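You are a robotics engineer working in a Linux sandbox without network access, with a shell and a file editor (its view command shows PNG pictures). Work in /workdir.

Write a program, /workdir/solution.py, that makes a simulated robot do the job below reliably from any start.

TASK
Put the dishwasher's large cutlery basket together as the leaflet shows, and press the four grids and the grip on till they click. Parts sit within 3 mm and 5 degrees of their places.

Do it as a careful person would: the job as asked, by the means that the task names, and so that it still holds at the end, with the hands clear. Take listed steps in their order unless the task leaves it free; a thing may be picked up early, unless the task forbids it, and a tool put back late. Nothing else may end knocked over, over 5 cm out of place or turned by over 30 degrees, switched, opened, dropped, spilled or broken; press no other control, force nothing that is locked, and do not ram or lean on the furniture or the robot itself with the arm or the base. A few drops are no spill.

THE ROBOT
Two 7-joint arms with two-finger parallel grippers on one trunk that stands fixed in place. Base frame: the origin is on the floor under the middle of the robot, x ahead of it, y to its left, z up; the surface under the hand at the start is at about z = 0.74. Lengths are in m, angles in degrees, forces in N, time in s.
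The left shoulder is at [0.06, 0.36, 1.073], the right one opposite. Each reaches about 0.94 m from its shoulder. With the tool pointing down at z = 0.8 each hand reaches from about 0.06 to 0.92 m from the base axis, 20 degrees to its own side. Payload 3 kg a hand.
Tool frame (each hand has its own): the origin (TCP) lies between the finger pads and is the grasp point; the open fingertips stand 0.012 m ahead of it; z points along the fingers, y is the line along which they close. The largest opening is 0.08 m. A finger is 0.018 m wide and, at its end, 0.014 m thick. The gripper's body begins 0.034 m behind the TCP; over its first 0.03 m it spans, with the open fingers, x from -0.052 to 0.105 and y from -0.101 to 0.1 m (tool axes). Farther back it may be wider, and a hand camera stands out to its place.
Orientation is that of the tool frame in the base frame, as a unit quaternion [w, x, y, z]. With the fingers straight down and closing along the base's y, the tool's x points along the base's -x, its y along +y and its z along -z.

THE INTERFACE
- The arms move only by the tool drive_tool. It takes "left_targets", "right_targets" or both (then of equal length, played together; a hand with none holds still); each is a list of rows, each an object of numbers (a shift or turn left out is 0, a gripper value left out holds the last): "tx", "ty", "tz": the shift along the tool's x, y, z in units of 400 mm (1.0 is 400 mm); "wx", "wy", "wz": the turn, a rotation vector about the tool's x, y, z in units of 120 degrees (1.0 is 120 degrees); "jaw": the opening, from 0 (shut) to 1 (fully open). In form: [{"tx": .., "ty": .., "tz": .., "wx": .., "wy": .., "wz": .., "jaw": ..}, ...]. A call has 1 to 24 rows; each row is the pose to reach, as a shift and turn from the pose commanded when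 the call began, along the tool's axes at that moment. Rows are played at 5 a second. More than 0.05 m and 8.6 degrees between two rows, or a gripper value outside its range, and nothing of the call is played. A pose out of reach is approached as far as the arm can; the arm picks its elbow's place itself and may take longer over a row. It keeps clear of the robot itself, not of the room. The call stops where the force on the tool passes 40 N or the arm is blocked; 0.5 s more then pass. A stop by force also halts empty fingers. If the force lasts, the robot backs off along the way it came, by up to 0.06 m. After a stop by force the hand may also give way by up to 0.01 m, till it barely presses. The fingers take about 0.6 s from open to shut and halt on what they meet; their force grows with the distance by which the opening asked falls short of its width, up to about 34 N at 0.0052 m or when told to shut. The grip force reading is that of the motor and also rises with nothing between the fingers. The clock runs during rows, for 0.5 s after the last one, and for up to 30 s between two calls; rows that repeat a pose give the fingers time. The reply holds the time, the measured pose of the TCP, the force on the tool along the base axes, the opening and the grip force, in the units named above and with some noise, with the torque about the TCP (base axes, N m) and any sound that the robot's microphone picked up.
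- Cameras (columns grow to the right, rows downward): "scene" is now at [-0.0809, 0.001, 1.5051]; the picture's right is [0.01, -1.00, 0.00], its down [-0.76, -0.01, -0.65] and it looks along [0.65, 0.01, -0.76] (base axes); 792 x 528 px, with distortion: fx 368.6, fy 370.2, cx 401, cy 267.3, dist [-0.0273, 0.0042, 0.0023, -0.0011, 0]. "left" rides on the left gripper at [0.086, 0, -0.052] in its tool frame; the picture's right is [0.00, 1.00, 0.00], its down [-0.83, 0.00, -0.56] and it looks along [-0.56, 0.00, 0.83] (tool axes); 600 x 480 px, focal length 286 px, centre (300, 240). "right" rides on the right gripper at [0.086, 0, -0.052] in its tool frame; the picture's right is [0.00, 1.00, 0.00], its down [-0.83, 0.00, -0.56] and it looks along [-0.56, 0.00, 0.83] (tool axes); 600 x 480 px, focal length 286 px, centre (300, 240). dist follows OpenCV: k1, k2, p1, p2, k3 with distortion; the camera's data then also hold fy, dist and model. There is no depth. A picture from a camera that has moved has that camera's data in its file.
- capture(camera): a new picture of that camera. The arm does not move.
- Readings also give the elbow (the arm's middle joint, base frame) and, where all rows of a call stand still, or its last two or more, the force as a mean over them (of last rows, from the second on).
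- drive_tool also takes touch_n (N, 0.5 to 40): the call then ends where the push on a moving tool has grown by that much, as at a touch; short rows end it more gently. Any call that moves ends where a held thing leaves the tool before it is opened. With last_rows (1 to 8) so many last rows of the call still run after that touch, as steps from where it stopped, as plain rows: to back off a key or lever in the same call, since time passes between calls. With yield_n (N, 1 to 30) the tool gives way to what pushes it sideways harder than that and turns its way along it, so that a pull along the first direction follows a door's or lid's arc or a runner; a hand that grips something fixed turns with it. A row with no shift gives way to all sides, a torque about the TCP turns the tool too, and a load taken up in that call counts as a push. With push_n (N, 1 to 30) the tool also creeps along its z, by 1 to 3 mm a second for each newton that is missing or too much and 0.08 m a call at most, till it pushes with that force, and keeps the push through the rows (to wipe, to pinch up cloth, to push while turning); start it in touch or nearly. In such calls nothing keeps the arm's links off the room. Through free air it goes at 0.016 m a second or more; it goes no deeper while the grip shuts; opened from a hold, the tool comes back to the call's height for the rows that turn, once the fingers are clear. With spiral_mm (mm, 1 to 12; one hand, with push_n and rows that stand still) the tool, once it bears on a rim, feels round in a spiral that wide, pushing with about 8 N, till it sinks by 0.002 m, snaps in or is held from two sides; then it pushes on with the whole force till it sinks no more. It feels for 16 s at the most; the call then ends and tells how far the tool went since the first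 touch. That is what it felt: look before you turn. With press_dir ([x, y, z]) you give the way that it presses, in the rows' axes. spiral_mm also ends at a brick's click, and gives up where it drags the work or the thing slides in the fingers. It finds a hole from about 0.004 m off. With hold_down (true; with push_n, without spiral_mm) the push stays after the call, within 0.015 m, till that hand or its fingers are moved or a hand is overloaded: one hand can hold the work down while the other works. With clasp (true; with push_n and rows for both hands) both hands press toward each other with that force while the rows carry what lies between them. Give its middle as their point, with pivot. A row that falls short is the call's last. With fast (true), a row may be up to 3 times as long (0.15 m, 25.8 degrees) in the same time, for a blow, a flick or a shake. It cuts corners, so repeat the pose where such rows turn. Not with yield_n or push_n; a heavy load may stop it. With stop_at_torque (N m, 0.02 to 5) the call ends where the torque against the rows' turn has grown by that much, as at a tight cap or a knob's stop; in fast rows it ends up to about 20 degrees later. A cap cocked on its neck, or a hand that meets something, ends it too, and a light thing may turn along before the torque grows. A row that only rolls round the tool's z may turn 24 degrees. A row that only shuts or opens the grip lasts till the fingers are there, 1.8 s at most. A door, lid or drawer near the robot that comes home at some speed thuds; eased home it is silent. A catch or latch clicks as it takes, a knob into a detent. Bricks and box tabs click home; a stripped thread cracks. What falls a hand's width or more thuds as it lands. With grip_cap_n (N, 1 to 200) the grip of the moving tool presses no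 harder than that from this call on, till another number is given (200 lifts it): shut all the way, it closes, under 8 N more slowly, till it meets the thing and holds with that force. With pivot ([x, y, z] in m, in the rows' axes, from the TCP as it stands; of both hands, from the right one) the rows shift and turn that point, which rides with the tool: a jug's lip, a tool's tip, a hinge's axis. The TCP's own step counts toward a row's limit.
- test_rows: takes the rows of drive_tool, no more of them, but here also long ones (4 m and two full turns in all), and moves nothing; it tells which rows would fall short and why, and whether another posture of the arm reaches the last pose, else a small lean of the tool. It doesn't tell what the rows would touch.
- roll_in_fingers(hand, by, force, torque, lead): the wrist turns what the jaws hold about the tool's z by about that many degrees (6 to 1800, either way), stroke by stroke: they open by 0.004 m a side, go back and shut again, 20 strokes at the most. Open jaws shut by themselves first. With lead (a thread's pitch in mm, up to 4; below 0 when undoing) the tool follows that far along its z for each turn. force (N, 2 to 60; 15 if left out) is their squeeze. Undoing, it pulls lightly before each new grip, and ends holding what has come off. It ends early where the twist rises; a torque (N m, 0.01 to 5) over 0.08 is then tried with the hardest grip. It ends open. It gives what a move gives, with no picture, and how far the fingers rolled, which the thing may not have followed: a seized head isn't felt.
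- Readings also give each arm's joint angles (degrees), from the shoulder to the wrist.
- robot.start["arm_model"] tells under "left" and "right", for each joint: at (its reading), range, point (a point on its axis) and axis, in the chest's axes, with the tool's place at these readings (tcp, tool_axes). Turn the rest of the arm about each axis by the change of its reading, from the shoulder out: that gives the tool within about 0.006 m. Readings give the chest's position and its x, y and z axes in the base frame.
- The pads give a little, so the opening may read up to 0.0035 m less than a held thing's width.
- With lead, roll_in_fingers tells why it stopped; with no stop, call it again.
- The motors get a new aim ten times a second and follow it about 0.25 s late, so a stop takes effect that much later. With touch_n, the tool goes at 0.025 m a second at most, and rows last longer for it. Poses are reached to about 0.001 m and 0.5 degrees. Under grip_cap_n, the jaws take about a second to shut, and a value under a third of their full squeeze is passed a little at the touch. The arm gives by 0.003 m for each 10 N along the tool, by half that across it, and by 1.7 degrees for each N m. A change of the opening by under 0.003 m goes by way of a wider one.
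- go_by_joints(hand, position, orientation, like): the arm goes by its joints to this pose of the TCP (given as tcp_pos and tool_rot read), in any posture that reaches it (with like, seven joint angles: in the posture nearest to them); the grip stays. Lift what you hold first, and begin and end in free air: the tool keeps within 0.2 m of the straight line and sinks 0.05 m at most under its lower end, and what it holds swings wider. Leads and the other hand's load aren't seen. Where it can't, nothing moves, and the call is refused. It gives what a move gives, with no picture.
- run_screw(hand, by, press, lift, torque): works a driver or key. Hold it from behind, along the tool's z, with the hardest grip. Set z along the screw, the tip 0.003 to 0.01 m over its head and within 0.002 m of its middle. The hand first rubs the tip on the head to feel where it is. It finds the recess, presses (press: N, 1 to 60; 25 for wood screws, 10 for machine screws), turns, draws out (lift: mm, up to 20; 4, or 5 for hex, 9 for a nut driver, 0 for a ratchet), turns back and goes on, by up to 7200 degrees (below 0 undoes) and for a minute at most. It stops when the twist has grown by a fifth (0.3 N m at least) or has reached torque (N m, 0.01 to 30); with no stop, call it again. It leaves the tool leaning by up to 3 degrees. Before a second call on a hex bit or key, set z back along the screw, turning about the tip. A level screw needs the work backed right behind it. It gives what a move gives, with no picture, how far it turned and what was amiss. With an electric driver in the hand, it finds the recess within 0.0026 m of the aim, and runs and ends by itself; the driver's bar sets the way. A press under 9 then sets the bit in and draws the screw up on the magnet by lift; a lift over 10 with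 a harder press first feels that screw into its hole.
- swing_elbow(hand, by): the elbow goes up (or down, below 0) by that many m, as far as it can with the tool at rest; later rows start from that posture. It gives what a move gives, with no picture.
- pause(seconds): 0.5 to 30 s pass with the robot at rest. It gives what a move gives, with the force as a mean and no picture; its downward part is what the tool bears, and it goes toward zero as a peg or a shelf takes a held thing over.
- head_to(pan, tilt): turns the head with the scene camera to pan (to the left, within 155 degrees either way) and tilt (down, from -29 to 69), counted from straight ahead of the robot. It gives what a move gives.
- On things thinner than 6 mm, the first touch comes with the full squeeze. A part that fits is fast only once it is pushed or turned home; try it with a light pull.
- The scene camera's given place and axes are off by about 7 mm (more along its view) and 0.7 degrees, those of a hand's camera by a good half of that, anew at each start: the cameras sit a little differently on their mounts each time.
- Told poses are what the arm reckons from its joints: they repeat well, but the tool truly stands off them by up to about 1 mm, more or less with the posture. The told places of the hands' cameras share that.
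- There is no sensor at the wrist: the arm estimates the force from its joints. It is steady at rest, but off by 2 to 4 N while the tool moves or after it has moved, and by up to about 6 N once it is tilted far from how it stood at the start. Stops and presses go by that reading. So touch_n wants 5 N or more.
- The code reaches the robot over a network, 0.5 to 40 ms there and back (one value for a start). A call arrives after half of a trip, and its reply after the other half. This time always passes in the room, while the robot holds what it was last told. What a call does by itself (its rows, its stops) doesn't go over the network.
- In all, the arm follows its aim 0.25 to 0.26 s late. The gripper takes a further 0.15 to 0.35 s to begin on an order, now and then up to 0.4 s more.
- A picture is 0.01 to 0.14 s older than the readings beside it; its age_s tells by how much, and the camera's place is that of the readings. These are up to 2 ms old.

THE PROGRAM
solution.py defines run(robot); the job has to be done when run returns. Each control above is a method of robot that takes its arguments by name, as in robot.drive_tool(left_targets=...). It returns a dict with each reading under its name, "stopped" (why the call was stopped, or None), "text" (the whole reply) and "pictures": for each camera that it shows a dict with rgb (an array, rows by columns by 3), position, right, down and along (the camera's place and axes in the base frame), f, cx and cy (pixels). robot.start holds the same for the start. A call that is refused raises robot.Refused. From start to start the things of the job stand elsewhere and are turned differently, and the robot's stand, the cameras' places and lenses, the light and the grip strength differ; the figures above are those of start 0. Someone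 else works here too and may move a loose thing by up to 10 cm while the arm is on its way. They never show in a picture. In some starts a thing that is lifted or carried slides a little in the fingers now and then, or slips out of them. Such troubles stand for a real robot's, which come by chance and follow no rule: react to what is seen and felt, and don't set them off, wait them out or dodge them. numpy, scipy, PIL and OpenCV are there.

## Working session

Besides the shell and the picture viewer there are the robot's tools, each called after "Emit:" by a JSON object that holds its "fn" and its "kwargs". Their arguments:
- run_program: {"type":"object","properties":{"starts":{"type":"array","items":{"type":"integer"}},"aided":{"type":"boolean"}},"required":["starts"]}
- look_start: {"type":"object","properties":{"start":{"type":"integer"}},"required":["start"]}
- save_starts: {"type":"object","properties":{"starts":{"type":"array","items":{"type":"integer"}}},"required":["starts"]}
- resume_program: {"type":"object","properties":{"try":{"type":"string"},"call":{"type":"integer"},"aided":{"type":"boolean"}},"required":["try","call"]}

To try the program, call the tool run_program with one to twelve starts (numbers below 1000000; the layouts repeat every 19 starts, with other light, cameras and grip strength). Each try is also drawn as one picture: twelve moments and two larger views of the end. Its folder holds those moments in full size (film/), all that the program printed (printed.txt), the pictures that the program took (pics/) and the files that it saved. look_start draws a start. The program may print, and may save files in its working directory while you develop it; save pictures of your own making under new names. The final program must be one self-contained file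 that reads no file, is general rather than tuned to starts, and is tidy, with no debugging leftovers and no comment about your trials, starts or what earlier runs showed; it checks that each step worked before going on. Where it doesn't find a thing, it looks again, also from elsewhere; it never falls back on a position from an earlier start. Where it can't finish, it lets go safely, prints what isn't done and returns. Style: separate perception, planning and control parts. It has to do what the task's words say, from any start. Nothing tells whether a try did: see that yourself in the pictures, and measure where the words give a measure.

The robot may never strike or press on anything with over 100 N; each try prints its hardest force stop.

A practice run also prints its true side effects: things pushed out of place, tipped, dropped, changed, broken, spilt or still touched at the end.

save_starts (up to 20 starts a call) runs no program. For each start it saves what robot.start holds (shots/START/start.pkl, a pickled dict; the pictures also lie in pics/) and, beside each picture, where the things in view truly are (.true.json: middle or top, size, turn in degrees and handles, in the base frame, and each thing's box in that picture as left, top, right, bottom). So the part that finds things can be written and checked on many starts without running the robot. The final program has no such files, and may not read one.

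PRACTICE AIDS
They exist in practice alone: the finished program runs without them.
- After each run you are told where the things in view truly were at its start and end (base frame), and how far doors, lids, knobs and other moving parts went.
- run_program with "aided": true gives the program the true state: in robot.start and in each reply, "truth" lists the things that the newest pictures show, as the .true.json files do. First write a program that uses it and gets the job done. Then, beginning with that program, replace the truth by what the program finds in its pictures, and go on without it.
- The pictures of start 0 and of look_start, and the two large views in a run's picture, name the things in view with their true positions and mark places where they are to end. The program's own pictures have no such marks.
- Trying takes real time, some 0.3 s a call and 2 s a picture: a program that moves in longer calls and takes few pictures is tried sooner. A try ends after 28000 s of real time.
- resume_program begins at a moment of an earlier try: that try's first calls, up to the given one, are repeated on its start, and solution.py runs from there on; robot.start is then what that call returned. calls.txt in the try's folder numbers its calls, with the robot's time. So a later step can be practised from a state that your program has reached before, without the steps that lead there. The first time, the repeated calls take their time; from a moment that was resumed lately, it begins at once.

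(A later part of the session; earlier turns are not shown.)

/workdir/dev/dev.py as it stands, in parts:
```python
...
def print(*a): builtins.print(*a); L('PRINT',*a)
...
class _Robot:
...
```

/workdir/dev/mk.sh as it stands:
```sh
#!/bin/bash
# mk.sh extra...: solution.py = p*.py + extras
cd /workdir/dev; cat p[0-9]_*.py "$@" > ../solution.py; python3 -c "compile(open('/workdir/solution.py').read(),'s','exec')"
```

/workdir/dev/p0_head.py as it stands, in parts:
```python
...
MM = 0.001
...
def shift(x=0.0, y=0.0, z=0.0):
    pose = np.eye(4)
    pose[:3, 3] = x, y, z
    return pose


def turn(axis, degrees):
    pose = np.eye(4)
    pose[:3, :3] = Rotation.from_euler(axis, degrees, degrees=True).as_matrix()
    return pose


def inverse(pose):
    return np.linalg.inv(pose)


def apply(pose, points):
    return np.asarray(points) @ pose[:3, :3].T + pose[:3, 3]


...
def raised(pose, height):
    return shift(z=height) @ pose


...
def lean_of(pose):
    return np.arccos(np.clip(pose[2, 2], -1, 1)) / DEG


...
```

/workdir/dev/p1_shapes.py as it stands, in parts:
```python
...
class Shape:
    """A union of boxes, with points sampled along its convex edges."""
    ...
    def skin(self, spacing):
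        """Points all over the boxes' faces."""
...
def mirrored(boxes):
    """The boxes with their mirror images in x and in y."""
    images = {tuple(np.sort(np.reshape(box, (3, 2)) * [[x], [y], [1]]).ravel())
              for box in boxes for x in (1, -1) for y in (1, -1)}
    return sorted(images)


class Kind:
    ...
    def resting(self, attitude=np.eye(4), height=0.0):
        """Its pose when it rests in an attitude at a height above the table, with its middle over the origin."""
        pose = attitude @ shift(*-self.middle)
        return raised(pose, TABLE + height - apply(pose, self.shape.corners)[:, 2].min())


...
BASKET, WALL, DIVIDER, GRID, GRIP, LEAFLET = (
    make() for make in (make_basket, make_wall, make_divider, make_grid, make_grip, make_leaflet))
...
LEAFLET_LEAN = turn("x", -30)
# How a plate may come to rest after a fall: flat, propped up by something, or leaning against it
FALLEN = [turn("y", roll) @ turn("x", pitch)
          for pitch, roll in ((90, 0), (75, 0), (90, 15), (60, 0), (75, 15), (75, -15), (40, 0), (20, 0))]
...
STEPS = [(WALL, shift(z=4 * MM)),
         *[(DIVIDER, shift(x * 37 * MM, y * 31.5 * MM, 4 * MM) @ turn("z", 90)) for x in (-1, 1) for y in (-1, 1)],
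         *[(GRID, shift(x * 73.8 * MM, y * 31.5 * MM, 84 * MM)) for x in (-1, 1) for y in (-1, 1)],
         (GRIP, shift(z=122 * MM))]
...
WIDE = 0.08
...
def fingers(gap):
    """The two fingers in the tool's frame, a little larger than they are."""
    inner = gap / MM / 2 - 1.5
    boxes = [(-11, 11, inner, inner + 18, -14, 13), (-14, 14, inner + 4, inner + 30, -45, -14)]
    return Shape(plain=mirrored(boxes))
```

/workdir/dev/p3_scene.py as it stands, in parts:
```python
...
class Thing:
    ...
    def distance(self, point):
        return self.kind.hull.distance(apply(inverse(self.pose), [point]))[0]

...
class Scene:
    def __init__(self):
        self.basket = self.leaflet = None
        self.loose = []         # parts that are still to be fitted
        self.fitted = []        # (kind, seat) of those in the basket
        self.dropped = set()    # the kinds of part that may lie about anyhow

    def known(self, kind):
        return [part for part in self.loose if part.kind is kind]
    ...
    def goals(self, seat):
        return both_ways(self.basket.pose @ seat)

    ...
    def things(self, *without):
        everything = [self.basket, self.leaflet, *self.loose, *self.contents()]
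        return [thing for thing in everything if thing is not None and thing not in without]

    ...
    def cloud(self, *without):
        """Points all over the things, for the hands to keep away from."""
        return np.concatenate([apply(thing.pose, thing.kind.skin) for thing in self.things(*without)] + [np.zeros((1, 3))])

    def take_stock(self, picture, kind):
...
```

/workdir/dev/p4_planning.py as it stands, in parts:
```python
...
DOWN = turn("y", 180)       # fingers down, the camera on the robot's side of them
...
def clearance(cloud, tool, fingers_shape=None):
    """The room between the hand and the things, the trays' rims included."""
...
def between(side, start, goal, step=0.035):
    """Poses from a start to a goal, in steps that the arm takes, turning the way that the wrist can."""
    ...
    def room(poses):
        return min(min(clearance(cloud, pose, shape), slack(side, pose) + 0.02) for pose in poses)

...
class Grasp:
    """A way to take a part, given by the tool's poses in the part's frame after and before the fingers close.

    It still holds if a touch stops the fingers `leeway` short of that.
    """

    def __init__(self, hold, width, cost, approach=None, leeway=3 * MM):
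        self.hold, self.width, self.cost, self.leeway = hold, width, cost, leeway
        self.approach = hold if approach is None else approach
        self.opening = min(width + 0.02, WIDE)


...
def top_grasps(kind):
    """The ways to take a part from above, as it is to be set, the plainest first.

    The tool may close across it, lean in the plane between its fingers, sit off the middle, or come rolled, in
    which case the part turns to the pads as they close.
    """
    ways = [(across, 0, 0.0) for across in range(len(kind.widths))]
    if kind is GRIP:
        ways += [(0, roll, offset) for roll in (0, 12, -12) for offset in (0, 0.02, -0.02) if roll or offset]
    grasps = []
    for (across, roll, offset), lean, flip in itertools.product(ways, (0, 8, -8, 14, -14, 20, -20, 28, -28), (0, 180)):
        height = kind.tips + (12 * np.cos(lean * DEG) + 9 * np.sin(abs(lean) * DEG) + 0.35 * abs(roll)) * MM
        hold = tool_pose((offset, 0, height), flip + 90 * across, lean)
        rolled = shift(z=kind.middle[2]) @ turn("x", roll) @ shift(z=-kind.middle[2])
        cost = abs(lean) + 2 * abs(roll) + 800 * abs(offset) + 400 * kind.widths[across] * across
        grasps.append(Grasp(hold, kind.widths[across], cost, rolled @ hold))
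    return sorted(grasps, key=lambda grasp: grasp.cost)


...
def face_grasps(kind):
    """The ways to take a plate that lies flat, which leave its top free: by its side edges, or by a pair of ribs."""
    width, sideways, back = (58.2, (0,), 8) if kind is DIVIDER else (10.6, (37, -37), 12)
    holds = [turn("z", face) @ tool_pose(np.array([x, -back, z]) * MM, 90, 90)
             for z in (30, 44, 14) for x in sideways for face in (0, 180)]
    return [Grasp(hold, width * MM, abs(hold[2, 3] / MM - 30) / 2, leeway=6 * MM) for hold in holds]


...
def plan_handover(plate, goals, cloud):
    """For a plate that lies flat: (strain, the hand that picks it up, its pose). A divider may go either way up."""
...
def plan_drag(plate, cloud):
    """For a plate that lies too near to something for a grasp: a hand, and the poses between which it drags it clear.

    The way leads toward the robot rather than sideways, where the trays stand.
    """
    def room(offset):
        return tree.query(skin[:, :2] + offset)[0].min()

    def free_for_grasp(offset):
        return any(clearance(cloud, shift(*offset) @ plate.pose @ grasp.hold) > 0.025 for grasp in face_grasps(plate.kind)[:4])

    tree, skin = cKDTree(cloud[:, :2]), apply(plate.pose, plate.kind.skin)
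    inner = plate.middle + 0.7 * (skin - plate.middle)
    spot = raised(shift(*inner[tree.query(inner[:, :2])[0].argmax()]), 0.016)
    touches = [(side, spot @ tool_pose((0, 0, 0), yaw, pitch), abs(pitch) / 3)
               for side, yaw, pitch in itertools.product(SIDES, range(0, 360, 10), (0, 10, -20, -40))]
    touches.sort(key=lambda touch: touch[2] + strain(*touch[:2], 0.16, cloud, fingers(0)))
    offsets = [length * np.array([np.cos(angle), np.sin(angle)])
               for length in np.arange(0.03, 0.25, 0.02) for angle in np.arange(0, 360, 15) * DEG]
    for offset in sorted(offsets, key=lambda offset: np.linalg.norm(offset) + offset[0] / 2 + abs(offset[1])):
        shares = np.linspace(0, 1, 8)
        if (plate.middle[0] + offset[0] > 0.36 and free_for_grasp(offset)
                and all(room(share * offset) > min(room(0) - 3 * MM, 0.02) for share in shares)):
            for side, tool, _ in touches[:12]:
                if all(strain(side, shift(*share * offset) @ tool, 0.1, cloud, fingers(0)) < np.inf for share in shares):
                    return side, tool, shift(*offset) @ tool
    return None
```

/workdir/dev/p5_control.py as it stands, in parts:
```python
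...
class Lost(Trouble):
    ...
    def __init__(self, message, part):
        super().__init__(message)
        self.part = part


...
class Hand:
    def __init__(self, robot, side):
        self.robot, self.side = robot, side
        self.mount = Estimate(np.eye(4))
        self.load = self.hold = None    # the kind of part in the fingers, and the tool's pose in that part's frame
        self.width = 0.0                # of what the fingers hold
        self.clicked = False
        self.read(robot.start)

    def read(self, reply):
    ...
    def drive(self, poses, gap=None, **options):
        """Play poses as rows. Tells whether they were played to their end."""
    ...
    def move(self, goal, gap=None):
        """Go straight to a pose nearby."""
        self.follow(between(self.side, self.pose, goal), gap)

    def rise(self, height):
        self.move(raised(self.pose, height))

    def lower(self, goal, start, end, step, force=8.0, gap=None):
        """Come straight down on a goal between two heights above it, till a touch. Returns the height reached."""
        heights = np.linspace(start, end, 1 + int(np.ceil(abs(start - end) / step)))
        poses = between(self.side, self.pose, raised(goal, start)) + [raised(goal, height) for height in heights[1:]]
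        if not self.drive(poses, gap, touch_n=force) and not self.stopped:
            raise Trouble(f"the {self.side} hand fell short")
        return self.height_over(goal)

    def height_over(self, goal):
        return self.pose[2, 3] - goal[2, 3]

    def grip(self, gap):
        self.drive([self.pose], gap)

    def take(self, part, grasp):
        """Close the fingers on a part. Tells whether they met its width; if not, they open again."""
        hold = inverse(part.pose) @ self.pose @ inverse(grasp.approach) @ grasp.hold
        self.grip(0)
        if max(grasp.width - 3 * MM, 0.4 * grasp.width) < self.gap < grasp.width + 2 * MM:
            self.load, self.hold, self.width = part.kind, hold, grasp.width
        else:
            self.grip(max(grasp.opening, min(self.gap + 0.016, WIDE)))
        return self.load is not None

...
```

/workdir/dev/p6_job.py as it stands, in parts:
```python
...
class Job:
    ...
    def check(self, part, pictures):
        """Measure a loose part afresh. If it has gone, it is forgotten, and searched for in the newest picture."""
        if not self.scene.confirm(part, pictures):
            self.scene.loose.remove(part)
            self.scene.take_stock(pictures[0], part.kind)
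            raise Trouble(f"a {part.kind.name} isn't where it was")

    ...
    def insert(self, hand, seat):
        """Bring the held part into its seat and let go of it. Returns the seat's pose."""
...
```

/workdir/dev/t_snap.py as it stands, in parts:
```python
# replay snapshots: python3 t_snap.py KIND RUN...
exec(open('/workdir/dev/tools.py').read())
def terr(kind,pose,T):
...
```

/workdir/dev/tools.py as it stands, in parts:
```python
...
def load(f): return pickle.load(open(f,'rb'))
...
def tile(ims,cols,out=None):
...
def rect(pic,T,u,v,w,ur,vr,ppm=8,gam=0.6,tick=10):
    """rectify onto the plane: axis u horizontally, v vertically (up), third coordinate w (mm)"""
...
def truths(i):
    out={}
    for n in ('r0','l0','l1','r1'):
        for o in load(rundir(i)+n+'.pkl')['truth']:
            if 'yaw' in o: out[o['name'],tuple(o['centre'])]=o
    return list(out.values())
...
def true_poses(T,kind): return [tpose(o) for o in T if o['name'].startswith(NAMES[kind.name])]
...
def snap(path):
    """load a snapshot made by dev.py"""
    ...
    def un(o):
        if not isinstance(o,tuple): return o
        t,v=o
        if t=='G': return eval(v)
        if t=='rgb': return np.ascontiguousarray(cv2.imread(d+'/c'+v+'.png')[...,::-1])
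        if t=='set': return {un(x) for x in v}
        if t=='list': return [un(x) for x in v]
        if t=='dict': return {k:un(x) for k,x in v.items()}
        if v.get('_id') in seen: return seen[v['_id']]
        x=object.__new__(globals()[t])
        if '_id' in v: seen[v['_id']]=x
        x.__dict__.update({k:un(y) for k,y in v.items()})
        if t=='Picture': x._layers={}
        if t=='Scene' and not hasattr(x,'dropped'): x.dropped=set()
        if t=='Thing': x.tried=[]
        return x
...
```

```bash
cd /workdir/runs; grep -E -B7 -A14 '>> hand_over' 020_start3/log.txt | grep -v track | cut -c1-150; grep -E '^   (169|181) ' 020_start3/log.txt | cut -c1-400;  grep -E -B5 '>> hand_over' 020_start2/log.txt | cut -c1-150; grep -A9 '>> drag' 020_start3/log.txt | cut -c1-130; python3 -c "
import sys; sys.path.insert(0,'/workdir/dev')
from tools import *
fs=['020_start0/c%03d_left.png'%n for n in (163,165)]
import re
def near(run,n): return [f for f in sorted(glob.glob('/workdir/runs/%s/c*.png'%run)) if int(os.path.basename(f)[1:4])<n]
tile([cv2.imread(f)[::-1,::-1] for f in near('020_start0',167)[-2:]+near('020_start2',162)[-2:]],2,'a')"
```

```text
   189 pic left
  > confirm 1.6s True divider [731.6 205.8 742.7] yaw 27.9 lean 90.8 err [-0.9 -0.   1.1] -0.1
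   191 l t=368 n=2 p=[737.8 194.4 795.5] y=-62 l=1 F=[-0. -1. -2.] g=79.6  stops so far: 2, the hardest at 40 N [ 149  -73 -116  -69   67]
   192 l t=371 n=9 p=[738.5 192.6 752.4] y=-62 l=1 F=[-0. -1.  0.] g=79.6 T8 stops so far: 2, the hardest at 40 N stopped in row 9 (left hand): the fo
   193 l t=373 n=1 p=[738.1 192.7 752.7] y=-62 l=1 F=[ 0.  0. -1.] g=56.8  stops so far: 2, the hardest at 40 N [ 151  -77 -119  -71   65]
   194 l t=374 n=3 p=[738.2 193.5 792.7] y=-62 l=1 F=[ 1. -2. -2.] g=56.8  stops so far: 2, the hardest at 40 N [ 149  -74 -116  -69   68]
  >> hand_over
   196 r t=378 n=19 p=[ 379.9 -519.5 1081.2] y=-15 l=0 F=[-1.  1.  0.] g=80.0  stops so far: 2, the hardest at 40 N [-20 -35  -6  -4  64]
   198 l t=382 n=16 p=[419.   25.6 976.1] y=-90 l=45 F=[ 0.  2. -0.] g=56.8  stops so far: 2, the hardest at 40 N [117 -76 -93 -76  32]
   200 r t=385 n=13 p=[ 417.4 -115.5 1102.7] y=-0 l=45 F=[-1.  0. -1.] g=33.1  stops so far: 2, the hardest at 40 N [ 19 -29   2  56  54]
   201 r t=387 n=4 p=[ 418.6  -58.7 1046.7] y=-0 l=45 F=[-2. -0. -1.] g=33.1  stops so far: 2, the hardest at 40 N [ 24 -19   7  67  43]
   202 r t=389 n=9 p=[ 418.7  -30.1 1018. ] y=-0 l=45 F=[-3.  2. -0.] g=33.1 T8 stops so far: 2, the hardest at 40 N [ 27 -12   9  73  38]
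   203 r t=390 n=1 p=[ 418.6  -30.1 1018. ] y=0 l=45 F=[-2.  2. -1.] g=2.3  stops so far: 2, the hardest at 40 N [ 27 -12  10  72  38]
   204 l t=391 n=1 p=[419.4  25.9 976. ] y=-90 l=45 F=[ 1.  1. -1.] g=72.8  stops so far: 2, the hardest at 40 N [117 -76 -93 -76  32]
   205 l t=393 n=4 p=[ 418.7   96.5 1047.5] y=-90 l=45 F=[-0.  0. -2.] g=72.8  stops so far: 2, the hardest at 40 N [102 -82 -79 -61  45]
   207 l t=397 n=17 p=[ 380.   520.2 1078.9] y=15 l=0 F=[-1. -1. -1.] g=72.8  stops so far: 2, the hardest at 40 N [ 42 -65 -54 -47  87]
   208 go_by_joints t=399 n=0 p=[ 380.2  520.  1079.8] y=15 l=0 F=[ 1.  1. -0.] g=72.8  stops so far: 2, the hardest at 40 N [-26 -35  -1   0  64]
   210 r t=403 n=11 p=[609.   65.2 976.4] y=54 l=0 F=[-0. -1. -3.] g=2.3  stops so far: 2, the hardest at 40 N [33 31  6 -3 60]
   212 l t=406 n=14 p=[540.  257.8 997.5] y=-70 l=30 F=[-0. -1. -1.] g=79.8  stops so far: 2, the hardest at 40 N [ 24  -8 -17  42  37]
   213 pic left
   214 pic right
   169 l t=346 n=1 p=[746.2 178.5 752.5] y=-63 l=0 F=[-1. -2.  2.] g=73.5  stops so far: 1, the hardest at 40 N stopped in row 1 (left hand): the force on the tool passed its limit at 40 N (the readings are from after the stop); the commanded pose is now the mea [ 153  -78 -119  -71   65]
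   181 l t=359 n=1 p=[752.8 168.2 752.5] y=-62 l=1 F=[-2.  0.  3.] g=76.6  stops so far: 2, the hardest at 40 N stopped in row 1 (left hand): the force on the tool passed its limit at 40 N (the readings are from after the stop); the commanded pose is now the mea [ 156  -79 -119  -71   66]
  > confirm 1.6s True divider [486.7 244.  746.6] yaw 108.4 lean 90.4 err [-0.6 -0.2  1.3] -0.6
   210 l t=397 n=2 p=[500.3 248.4 799.6] y=18 l=1 F=[ 2. -1. -1.] g=80.0  [12 18  2 -1 18]
   211 l t=400 n=9 p=[500.2 247.9 756.2] y=18 l=0 F=[ 0. -2.  3.] g=80.0 T8 [12 25  1 -2 12]
   212 l t=401 n=1 p=[500.6 247.9 756.2] y=18 l=0 F=[ 2. -1.  4.] g=56.9  [13 25  1 -2 12]
   213 l t=402 n=3 p=[499.4 248.  793.9] y=18 l=0 F=[ 0. -0. -2.] g=56.9  [12 19  2 -1 17]
  >> hand_over
  >> drag divider [772.9  68.3 743.2] yaw -152.2 lean 89.3 err [-1.6  1.2  2.7] -0.2
   152 l t=322 n=13 p=[755.3 142.8 819.5] y=10 l=0 F=[-1.  0.  0.] g=0.0  [ 160  -69 -123  -59   66]
   154 l t=327 n=15 p=[756.3 143.9 755.5] y=10 l=0 F=[ 0. -2. -1.] g=0.0 T6 stopped in row 13 (left hand): the force on the tool c
   155 l t=329 n=8 p=[755.8 213.5 755.2] y=10 l=0 F=[-1. -2.  6.] g=0.0  [ 154  -72 -126  -63   60]
   156 l t=330 n=3 p=[755.3 213.6 813.4] y=10 l=0 F=[ 1. -1.  1.] g=0.0  [ 151  -67 -123  -60   64]
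   158 l t=332 n=6 p=[655.5 194.  931.9] y=-10 l=5 F=[ 2. -1. -2.] g=79.7  [ 132  -51 -106  -60   60]
   159 pic left
      track divider [ 2.68 -0.73 -8.6   0.79 -0.36  0.01] 0.96/0.96/344
  > confirm 0.7s True divider [774.4 129.  742.3] yaw -152.5 lean 90.1 err [0.1 0.  1.3] -0.5
  >> pick divider [733.8 207.1 742.3] yaw 27.5 lean 89.9 err [0.1 0.  1.3] -0.5
```

View /workdir/pics/a.png

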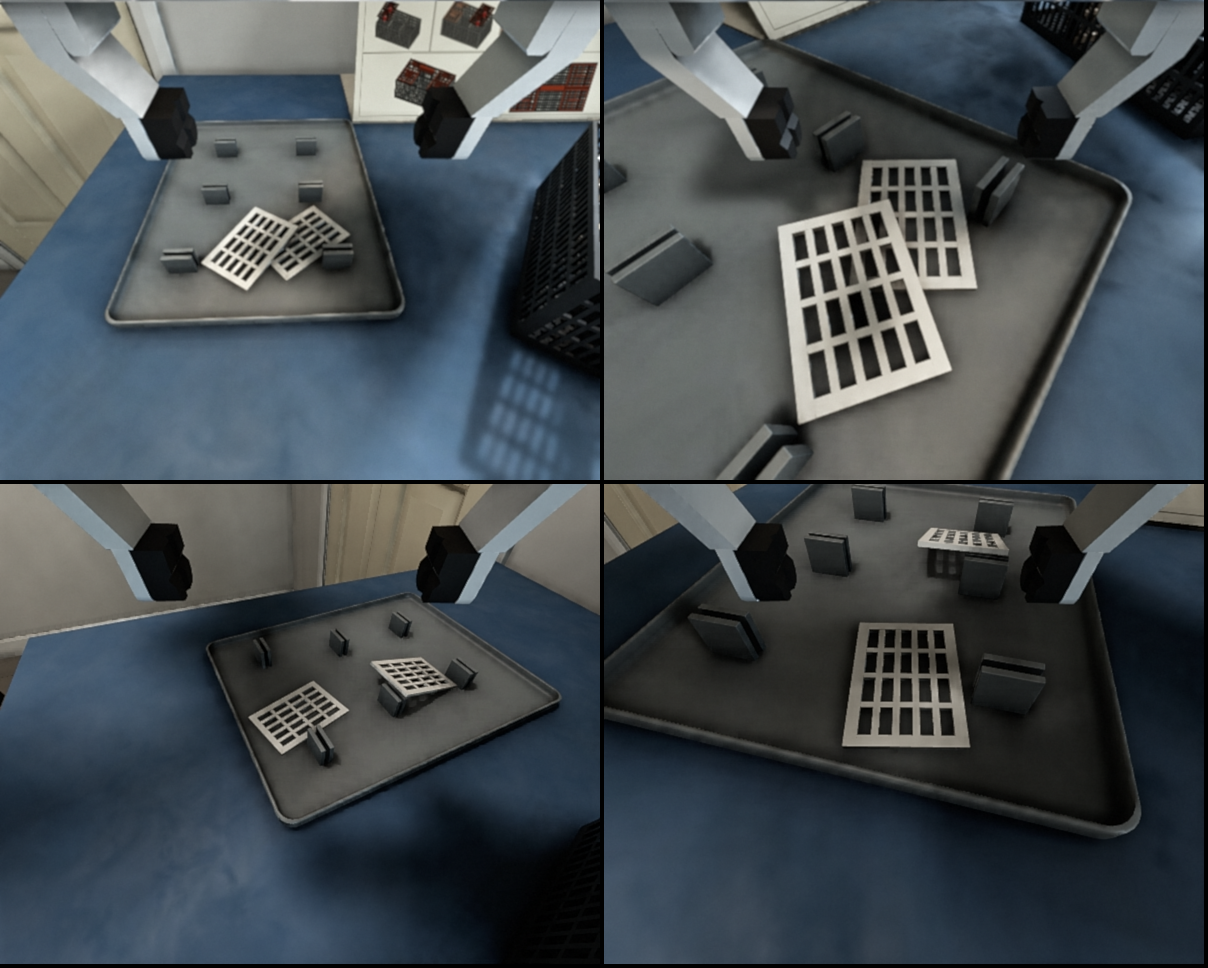

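```bash
cd /workdir/dev; cat > e11.py <<'EOF'

def run(robot):
    h = Hand(_Robot(robot), 'left'); g = raised(h.pose, -0.045)
    for d in (0, 0.7, 1.2, 1.8, 2.4):
        h.move(raised(g, 0.02), WIDE)
        z = h.lower(g, 0.015, -0.003, 0.005)
        if d: h.drive([raised(h.pose, d * MM)])
        z2 = h.height_over(g); h.grip(0); g1 = h.gap; st = h.stopped
        base = h.pose; h.rise(0.03); g2 = h.gap
        h.drive(between('left', h.pose, raised(base, 0.001), 0.01)); h.grip(WIDE)
        print(d, 'touch %.1f then %.1f gap %.1f lifted %.1f' % (z / MM, z2 / MM, g1 / MM, g2 / MM), bool(st))
EOF
./mk.sh dev.py e11.py; grep -E '^   16[4-8] ' ../runs/020_start3/log.txt | cut -c1-100; sed -n '164,170p' ../runs/020_start3/calls.txt | cut -c1-100
python3 - <<'EOF'
from tools import *
f=sorted(glob.glob('/workdir/runs/020_start2/s1[56]*_confirm.pkl'))
print([os.path.basename(x) for x in f])
_,S,part,pics=snap(f[0]); p=pics[0]
W=shift(.522,.283,.744)@turn('z',-85)
tile([rect(p,W,0,1,24,(-120,120),(-30,220),3,tick=20),rect(p,W,0,2,-6,(-120,120),(-10,40),3,tick=20)],1,'a')
EOF
```

```text
   164 l t=340 n=8 p=[745.7 180.1 811.2] y=-62 l=0 F=[ 1. -0.  1.] g=79.7  [ 151  -73 -116  -68   68
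   165 pic left
   167 l t=342 n=2 p=[747.7 181.  795.6] y=-63 l=0 F=[ 3. -0. -1.] g=79.7  [ 152  -74 -117  -69   68
   168 l t=345 n=9 p=[747.4 179.7 752.3] y=-63 l=0 F=[ 0. -0.  5.] g=79.7 T8 [ 153  -78 -119  -71   
164 339.7 s drive_tool
165 339.7 s capture
166 341.3 s test_rows
167 342.3 s drive_tool
168 344.6 s drive_tool
169 345.7 s drive_tool
170 346.4 s drive_tool
['s156_confirm.pkl', 's159_confirm.pkl', 's169_confirm.pkl']
```

View /workdir/pics/a.png

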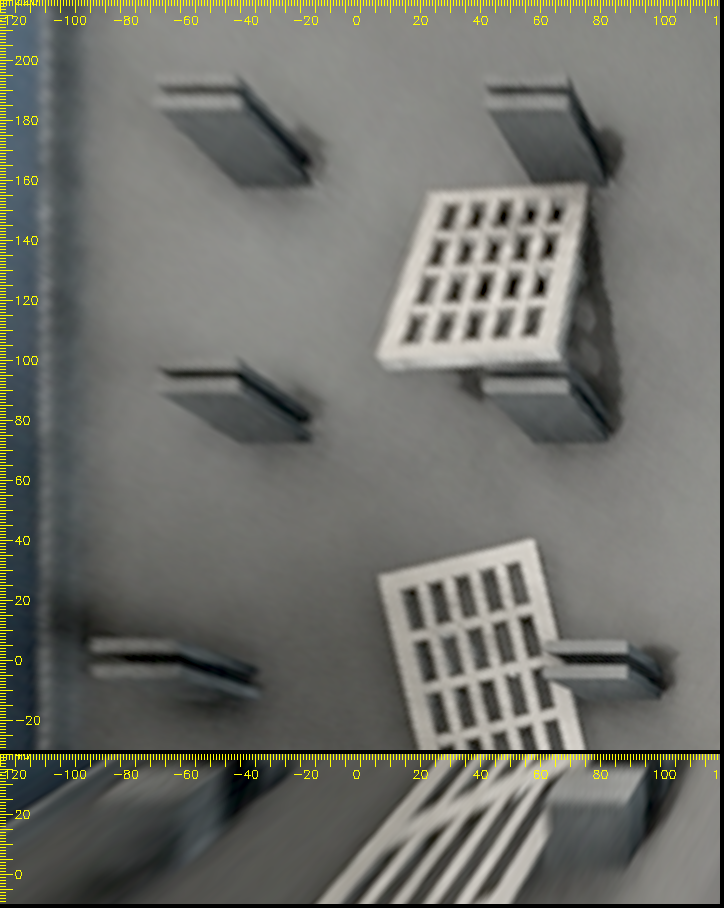

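Emit:
{"fn": "resume_program", "kwargs": {"try": "020_start3", "call": 167}}

```text
start 3: the program ran to its end; ended at 384 s after 34 calls; force stops 0; side effects: none; picture: runs/021_start3/film.png
truly, at the start (base frame, m): large cutlery basket middle [0.622, 0.019, 0.786], turned -36.0 degrees; handle wall middle [0.593, 0.387, 0.808], turned -91.0 degrees; small divider middle [0.689, 0.44, 0.788], turned -91.0 degrees; small divider middle [0.687, 0.33, 0.788], turned -91.0 degrees; small divider middle [0.784, 0.439, 0.788], turned -91.0 degrees; small divider middle [0.782, 0.329, 0.788], turned -91.0 degrees; spoon grid middle [0.547, -0.191, 0.755], turned 58.0 degrees; spoon grid middle [0.663, -0.278, 0.757], turned 133.0 degrees; spoon grid middle [0.718, -0.458, 0.757], turned -163.0 degrees; spoon grid middle [0.593, -0.39, 0.756], turned 135.0 degrees; handle grip middle [0.83, -0.349, 0.752], turned -149.0 degrees; parts tray middle [0.707, -0.366, 0.746], turned -95.0 degrees; parts tray middle [0.698, 0.385, 0.754], turned -91.0 degrees; cutlery basket leaflet middle [0.951, 0.006, 0.873], turned -90.0 degrees
truly, at the end (base frame, m): large cutlery basket middle [0.621, 0.018, 0.786], turned -36.0 degrees; handle wall middle [0.621, 0.018, 0.808], turned -36.0 degrees; small divider middle [0.723, 0.342, 0.76], turned -86.0 degrees; small divider middle [0.67, 0.022, 0.788], turned -126.0 degrees; small divider middle [0.633, -0.029, 0.788], turned -126.0 degrees; small divider middle [0.754, 0.168, 0.741], turned 27.0 degrees; spoon grid middle [0.547, -0.191, 0.755], turned 58.0 degrees; spoon grid middle [0.663, -0.278, 0.757], turned 133.0 degrees; spoon grid middle [0.718, -0.458, 0.757], turned -163.0 degrees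; spoon grid middle [0.593, -0.39, 0.756], turned 135.0 degrees; handle grip middle [0.83, -0.349, 0.752], turned -149.0 degrees; parts tray middle [0.699, 0.385, 0.754], turned -91.0 degrees; cutlery basket leaflet middle [0.951, 0.006, 0.873], turned -90.0 degrees; parts tray middle [0.707, -0.366, 0.746], turned -95.0 degrees
0 touch 1.9 then 1.9 gap 56.8 lifted 56.8 False
0.7 touch 1.7 then 1.7 gap 56.8 lifted 56.8 False
1.2 touch 1.8 then 3.0 gap 56.8 lifted 56.8 False
1.8 touch 1.8 then 3.4 gap 56.8 lifted 56.8 False
2.4 touch 1.9 then 3.6 gap 56.8 lifted 56.8 False
```

```bash
cd /workdir/dev; cat > sub.py <<'EOF'
def sub(f, a, b, n=1):
    s=open('/workdir/dev/'+f).read()
    assert s.count(a)==n, (f, s.count(a), a)
    open('/workdir/dev/'+f,'w').write(s.replace(a,b))
EOF
python3 - <<'EOF'
from sub import sub
sub('p1_shapes.py','''# How a plate may come to rest''','''# The slotted posts that a plate stands in on its tray, in the plate's frame
POSTS = {WALL: Shape(plain=mirrored([(61, 89, -6, 6, 0, 24)])), DIVIDER: Shape(plain=[(-14, 14, -6, 6, 0, 24)])}
# How a plate may come to rest''')
sub('p3_scene.py','''        self.dropped = set()    # the kinds of part that may lie about anyhow
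''','''        self.dropped = set()    # the kinds of part that may lie about anyhow
        self.posts = np.zeros((1, 3))       # points on the posts from which plates have been taken
''')
sub('p3_scene.py','''        return np.concatenate([apply(thing.pose, thing.kind.skin) for thing in self.things(*without)] + [np.zeros((1, 3))])
''','''        return np.concatenate([apply(thing.pose, thing.kind.skin) for thing in self.things(*without)] + [self.posts])

    def take_away(self, part):
        self.loose.remove(part)
        if part.kind in POSTS and not part.fallen:
            self.posts = np.r_[self.posts, apply(part.pose, POSTS[part.kind].skin(6 * MM))]
''')
sub('p6_job.py','''        self.scene.loose.remove(part)
        hand.rise(0.04)''','''        self.scene.take_away(part)
        hand.rise(0.04)''')
sub('p5_control.py','''        hold = inverse(part.pose) @ self.pose @ inverse(grasp.approach) @ grasp.hold
''','''        if self.stopped:
            self.rise(1.2 * MM)     # fingertips that bear on something would jam
        hold = inverse(part.pose) @ self.pose @ inverse(grasp.approach) @ grasp.hold
''')
sub('p4_planning.py','''    def __init__(self, hold, width, cost, approach=None, leeway=3 * MM):
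        self.hold, self.width, self.cost, self.leeway = hold, width, cost, leeway
        self.approach = hold if approach is None else approach
        self.opening = min(width + 0.02, WIDE)
''','''    def __init__(self, hold, approach, width, cost, play=0.02, leeway=3 * MM):
        self.hold, self.approach, self.width, self.cost, self.leeway = hold, approach, width, cost, leeway
        self.opening = min(width + play, WIDE)
''')
sub('p4_planning.py','''    It still holds if a touch stops the fingers `leeway` short of that.
''','''    They come down `play` wider than the part, and still get hold of it if a touch stops them `leeway` short.
''')
sub('p4_planning.py','Grasp(hold, kind.widths[across], cost, rolled @ hold)','Grasp(hold, rolled @ hold, kind.widths[across], cost)')
sub('p4_planning.py','''(58.2, (0,), 8) if kind is DIVIDER else (10.6, (37, -37), 12)''','''(58.2, (0,), 6) if kind is DIVIDER else (10.6, (37, -37), 10)''')
sub('p4_planning.py','''             for z in (30, 44, 14) for x in sideways for face in (0, 180)]
    return [Grasp(hold, width * MM, abs(hold[2, 3] / MM - 30) / 2, leeway=6 * MM) for hold in holds]''','''             for z in (30, 44, 18, 6) for x in sideways for face in (0, 180)]
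    return [Grasp(hold, hold, width * MM, abs(hold[2, 3] / MM - 30) / 2, 0.009, 8 * MM) for hold in holds]''')
sub('tools.py',"x.dropped=set()","x.dropped=set()\n        if t=='Scene' and not hasattr(x,'posts'): x.posts=np.zeros((1,3))")
EOF
cat > t_tray.py <<'EOF'
from tools import *
rng=np.random.default_rng(int(sys.argv[1])); res=[]
for it in range(int(sys.argv[2])):
    i=rng.integers(19); T=truths(i); S=Scene(); S.basket=Thing(BASKET,true_poses(T,BASKET)[0]); S.fitted=STEPS[:4]
    W=true_poses(T,WALL)[0]; D=true_poses(T,DIVIDER); mid=np.mean([d[:3,3] for d in D],0)*0.73+W[:3,3]*.27
    for k,ps in ((WALL,[W]),(DIVIDER,D)):
        for p in ps: t=Thing(k,p); S.loose.append(t); S.take_away(t)
    while True:
        pose=shift(*(mid[:2]+rng.uniform(-.09,.09,2)))@turn('z',rng.uniform(0,360))@DIVIDER.resting(FALLEN[0],.004)
        if DIVIDER.hull.distance(apply(inverse(pose),S.posts)).min()>.001: break
    P=Thing(DIVIDER,pose); t=time.time(); e=plan_handover(P,S.goals(STEPS[4][1]),S.cloud()); t1=time.time()-t
    d=None
    if e[0]==np.inf: d=plan_drag(P,S.cloud())
    print(i,(P.middle*1000).round(),'%.0f'%e[0],e[1],'%.1fs'%t1,'' if e[0]<np.inf else (d and (d[0],((d[2]-d[1])[:2,3]*1000).round())),'%.1fs'%(time.time()-t),flush=True)
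EOF
python3 t_tray.py 0 24
```

```text
16 [666. 260. 746.] inf left 0.1s ('left', array([  75., -130.])) 0.8s
12 [679. 540. 746.] inf left 0.0s None 0.4s
7 [607. 343. 746.] 40 left 0.1s  0.1s
15 [621. 456. 746.] inf left 0.1s ('left', array([-110.,    0.])) 0.2s
17 [579. 484. 746.] 24 left 0.1s  0.1s
1 [711. 396. 746.] 36 left 0.0s  0.0s
7 [617. 414. 746.] 29 left 0.1s  0.1s
9 [751. 476. 746.] 30 left 0.1s  0.1s
17 [575. 488. 746.] 40 left 0.1s  0.1s
13 [708. 550. 746.] inf left 0.0s ('left', array([-210.,    0.])) 0.2s
0 [558. 363. 746.] 27 left 0.1s  0.1s
16 [630. 342. 746.] 26 left 0.1s  0.1s
5 [727. 502. 746.] 33 left 0.1s  0.1s
3 [624. 366. 746.] 21 left 0.1s  0.1s
8 [664. 341. 746.] 37 left 0.1s  0.1s
9 [690. 450. 746.] 48 left 0.1s  0.1s
3 [638. 401. 746.] 23 left 0.1s  0.1s
12 [767. 604. 746.] inf left 0.0s ('left', array([-23.,  87.])) 0.2s
12 [752. 492. 746.] inf left 0.0s None 0.5s
18 [662. 360. 746.] 27 left 0.1s  0.1s
11 [684. 406. 746.] 35 left 0.1s  0.1s
12 [750. 534. 746.] inf left 0.1s ('left', array([-230.,    0.])) 0.2s
9 [652. 419. 746.] 33 left 0.1s  0.1s
5 [709. 412. 746.] 27 left 0.1s  0.1s
```

```bash
cd /workdir/dev; python3 - <<'EOF'
from sub import sub
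sub('p4_planning.py','''        return any(clearance(cloud, shift(*offset) @ plate.pose @ grasp.hold) > 0.025 for grasp in face_grasps(plate.kind)[:4])
''','''        tools = [(shift(*offset) @ plate.pose @ grasp.hold, fingers(grasp.opening)) for grasp in face_grasps(plate.kind)[:6]]
        return any(clearance(cloud, tool, shape) > 0.014 for tool, shape in tools if lean_of(tool @ DOWN) < 55)
''')
sub('p4_planning.py','np.arange(0.03, 0.25, 0.02)','np.arange(0.015, 0.17, 0.015)')
EOF
python3 t_tray.py 0 60 | grep inf; grep -o '"name": "parts tray"[^}]*' ../shots/0/pics/000_scene.true.json | head -2; python3 -c "
import json,glob
for f in glob.glob('/workdir/shots/0/*/*scene.true.json')+glob.glob('/workdir/shots/0/*scene.true.json'):
    d=json.load(open(f)); d=d if isinstance(d,list) else d.get('things',d)
    for o in d:
        if 'tray' in o['name'] or 'soap' in o['name']: print(o)"
```

```text
16 [666. 260. 746.] inf left 0.1s ('left', array([-60.,   0.])) 0.3s
12 [679. 540. 746.] inf left 0.0s ('left', array([-29.,  -8.])) 0.1s
15 [621. 456. 746.] inf left 0.1s ('left', array([-75.,   0.])) 0.2s
13 [708. 550. 746.] inf left 0.1s ('left', array([-30.,   0.])) 0.1s
12 [767. 604. 746.] inf left 0.1s ('left', array([-45.,   0.])) 0.1s
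12 [752. 492. 746.] inf left 0.1s None 0.6s
12 [750. 534. 746.] inf left 0.1s ('left', array([-87., -23.])) 0.3s
17 [574. 467. 746.] inf left 0.1s ('left', array([-52.,  30.])) 0.2s
12 [783. 509. 746.] inf left 0.1s None 0.5s
11 [693. 391. 746.] inf left 0.1s None 0.4s
0 [687. 297. 746.] inf left 0.1s ('left', array([  0., -15.])) 0.2s
4 [696. 218. 746.] inf left 0.1s ('left', array([-60.,   0.])) 0.3s
16 [765. 354. 746.] inf left 0.1s None 0.4s
12 [668. 496. 746.] inf left 0.1s ('left', array([-13.,   7.])) 0.1s
9 [636. 540. 746.] inf left 0.1s ('left', array([15.,  0.])) 0.1s
2 [670. 238. 746.] inf left 0.1s ('left', array([-45.,   0.])) 0.2s
5 [591. 423. 746.] inf left 0.1s ('left', array([-45.,   0.])) 0.2s
"name": "parts tray", "centre": [0.677, -0.327, 0.746], "size": [0.26, 0.33, 0.013], "yaw": -89.0, "tilt": 0, "foot_top_z": [0.74, 0.753], "box": [464, 206, 575, 291]
"name": "parts tray", "centre": [0.639, 0.385, 0.754], "size": [0.26, 0.33, 0.028], "yaw": -87.0, "tilt": 0, "foot_top_z": [0.74, 0.768], "box": [204, 210, 319, 299]
{'name': 'parts tray', 'centre': [0.677, -0.327, 0.746], 'size': [0.26, 0.33, 0.013], 'yaw': -89.0, 'tilt': 0, 'foot_top_z': [0.74, 0.753], 'box': [464, 206, 575, 291]}
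{'name': 'parts tray', 'centre': [0.639, 0.385, 0.754], 'size': [0.26, 0.33, 0.028], 'yaw': -87.0, 'tilt': 0, 'foot_top_z': [0.74, 0.768], 'box': [204, 210, 319, 299]}
```

```bash
cd /workdir/dev; python3 - <<'EOF'
from sub import sub
sub('p4_planning.py','> 0.014 for tool','> 0.01 for tool')
sub('p4_planning.py','min(room(0) - 3 * MM, 0.02)','min(room(0) - 2 * MM, 5 * MM)')
EOF
python3 t_tray.py 0 60 | grep inf | cut -c1-70; cat > cfg.py <<'EOF'
SEED = 1; FRACTION = 0.8; LAST = 10
STEPS_TO_DROP = lambda rng: [int(rng.integers(1, 5)), int(rng.integers(5, 7)), int(rng.integers(7, 9)), 9]
EOF
./mk.sh dev.py e10.py cfg.py
```

```text
16 [666. 260. 746.] inf left 0.1s ('left', array([-22.,  39.])) 0.4s
12 [679. 540. 746.] inf left 0.0s ('left', array([-29.,  -8.])) 0.1s
15 [621. 456. 746.] inf left 0.1s ('left', array([13.,  8.])) 0.2s
13 [708. 550. 746.] inf left 0.1s ('left', array([-30.,   0.])) 0.1s
12 [767. 604. 746.] inf left 0.0s ('left', array([-45.,   0.])) 0.1s
12 [752. 492. 746.] inf left 0.1s None 0.7s
12 [750. 534. 746.] inf left 0.1s ('left', array([-87., -23.])) 0.2s
17 [574. 467. 746.] inf left 0.1s ('left', array([-30.,   0.])) 0.2s
12 [783. 509. 746.] inf left 0.1s None 0.5s
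11 [693. 391. 746.] inf left 0.1s None 0.5s
0 [687. 297. 746.] inf left 0.1s ('left', array([  0., -15.])) 0.2s
4 [696. 218. 746.] inf left 0.1s ('left', array([-45.,   0.])) 0.3s
16 [765. 354. 746.] inf left 0.1s ('left', array([-29.,  -8.])) 0.2s
12 [668. 496. 746.] inf left 0.1s ('left', array([-11.,  11.])) 0.2s
9 [636. 540. 746.] inf left 0.1s ('left', array([-4., 14.])) 0.2s
2 [670. 238. 746.] inf left 0.1s ('left', array([-43., -12.])) 0.2s
5 [591. 423. 746.] inf left 0.1s ('left', array([15.,  0.])) 0.1s
```

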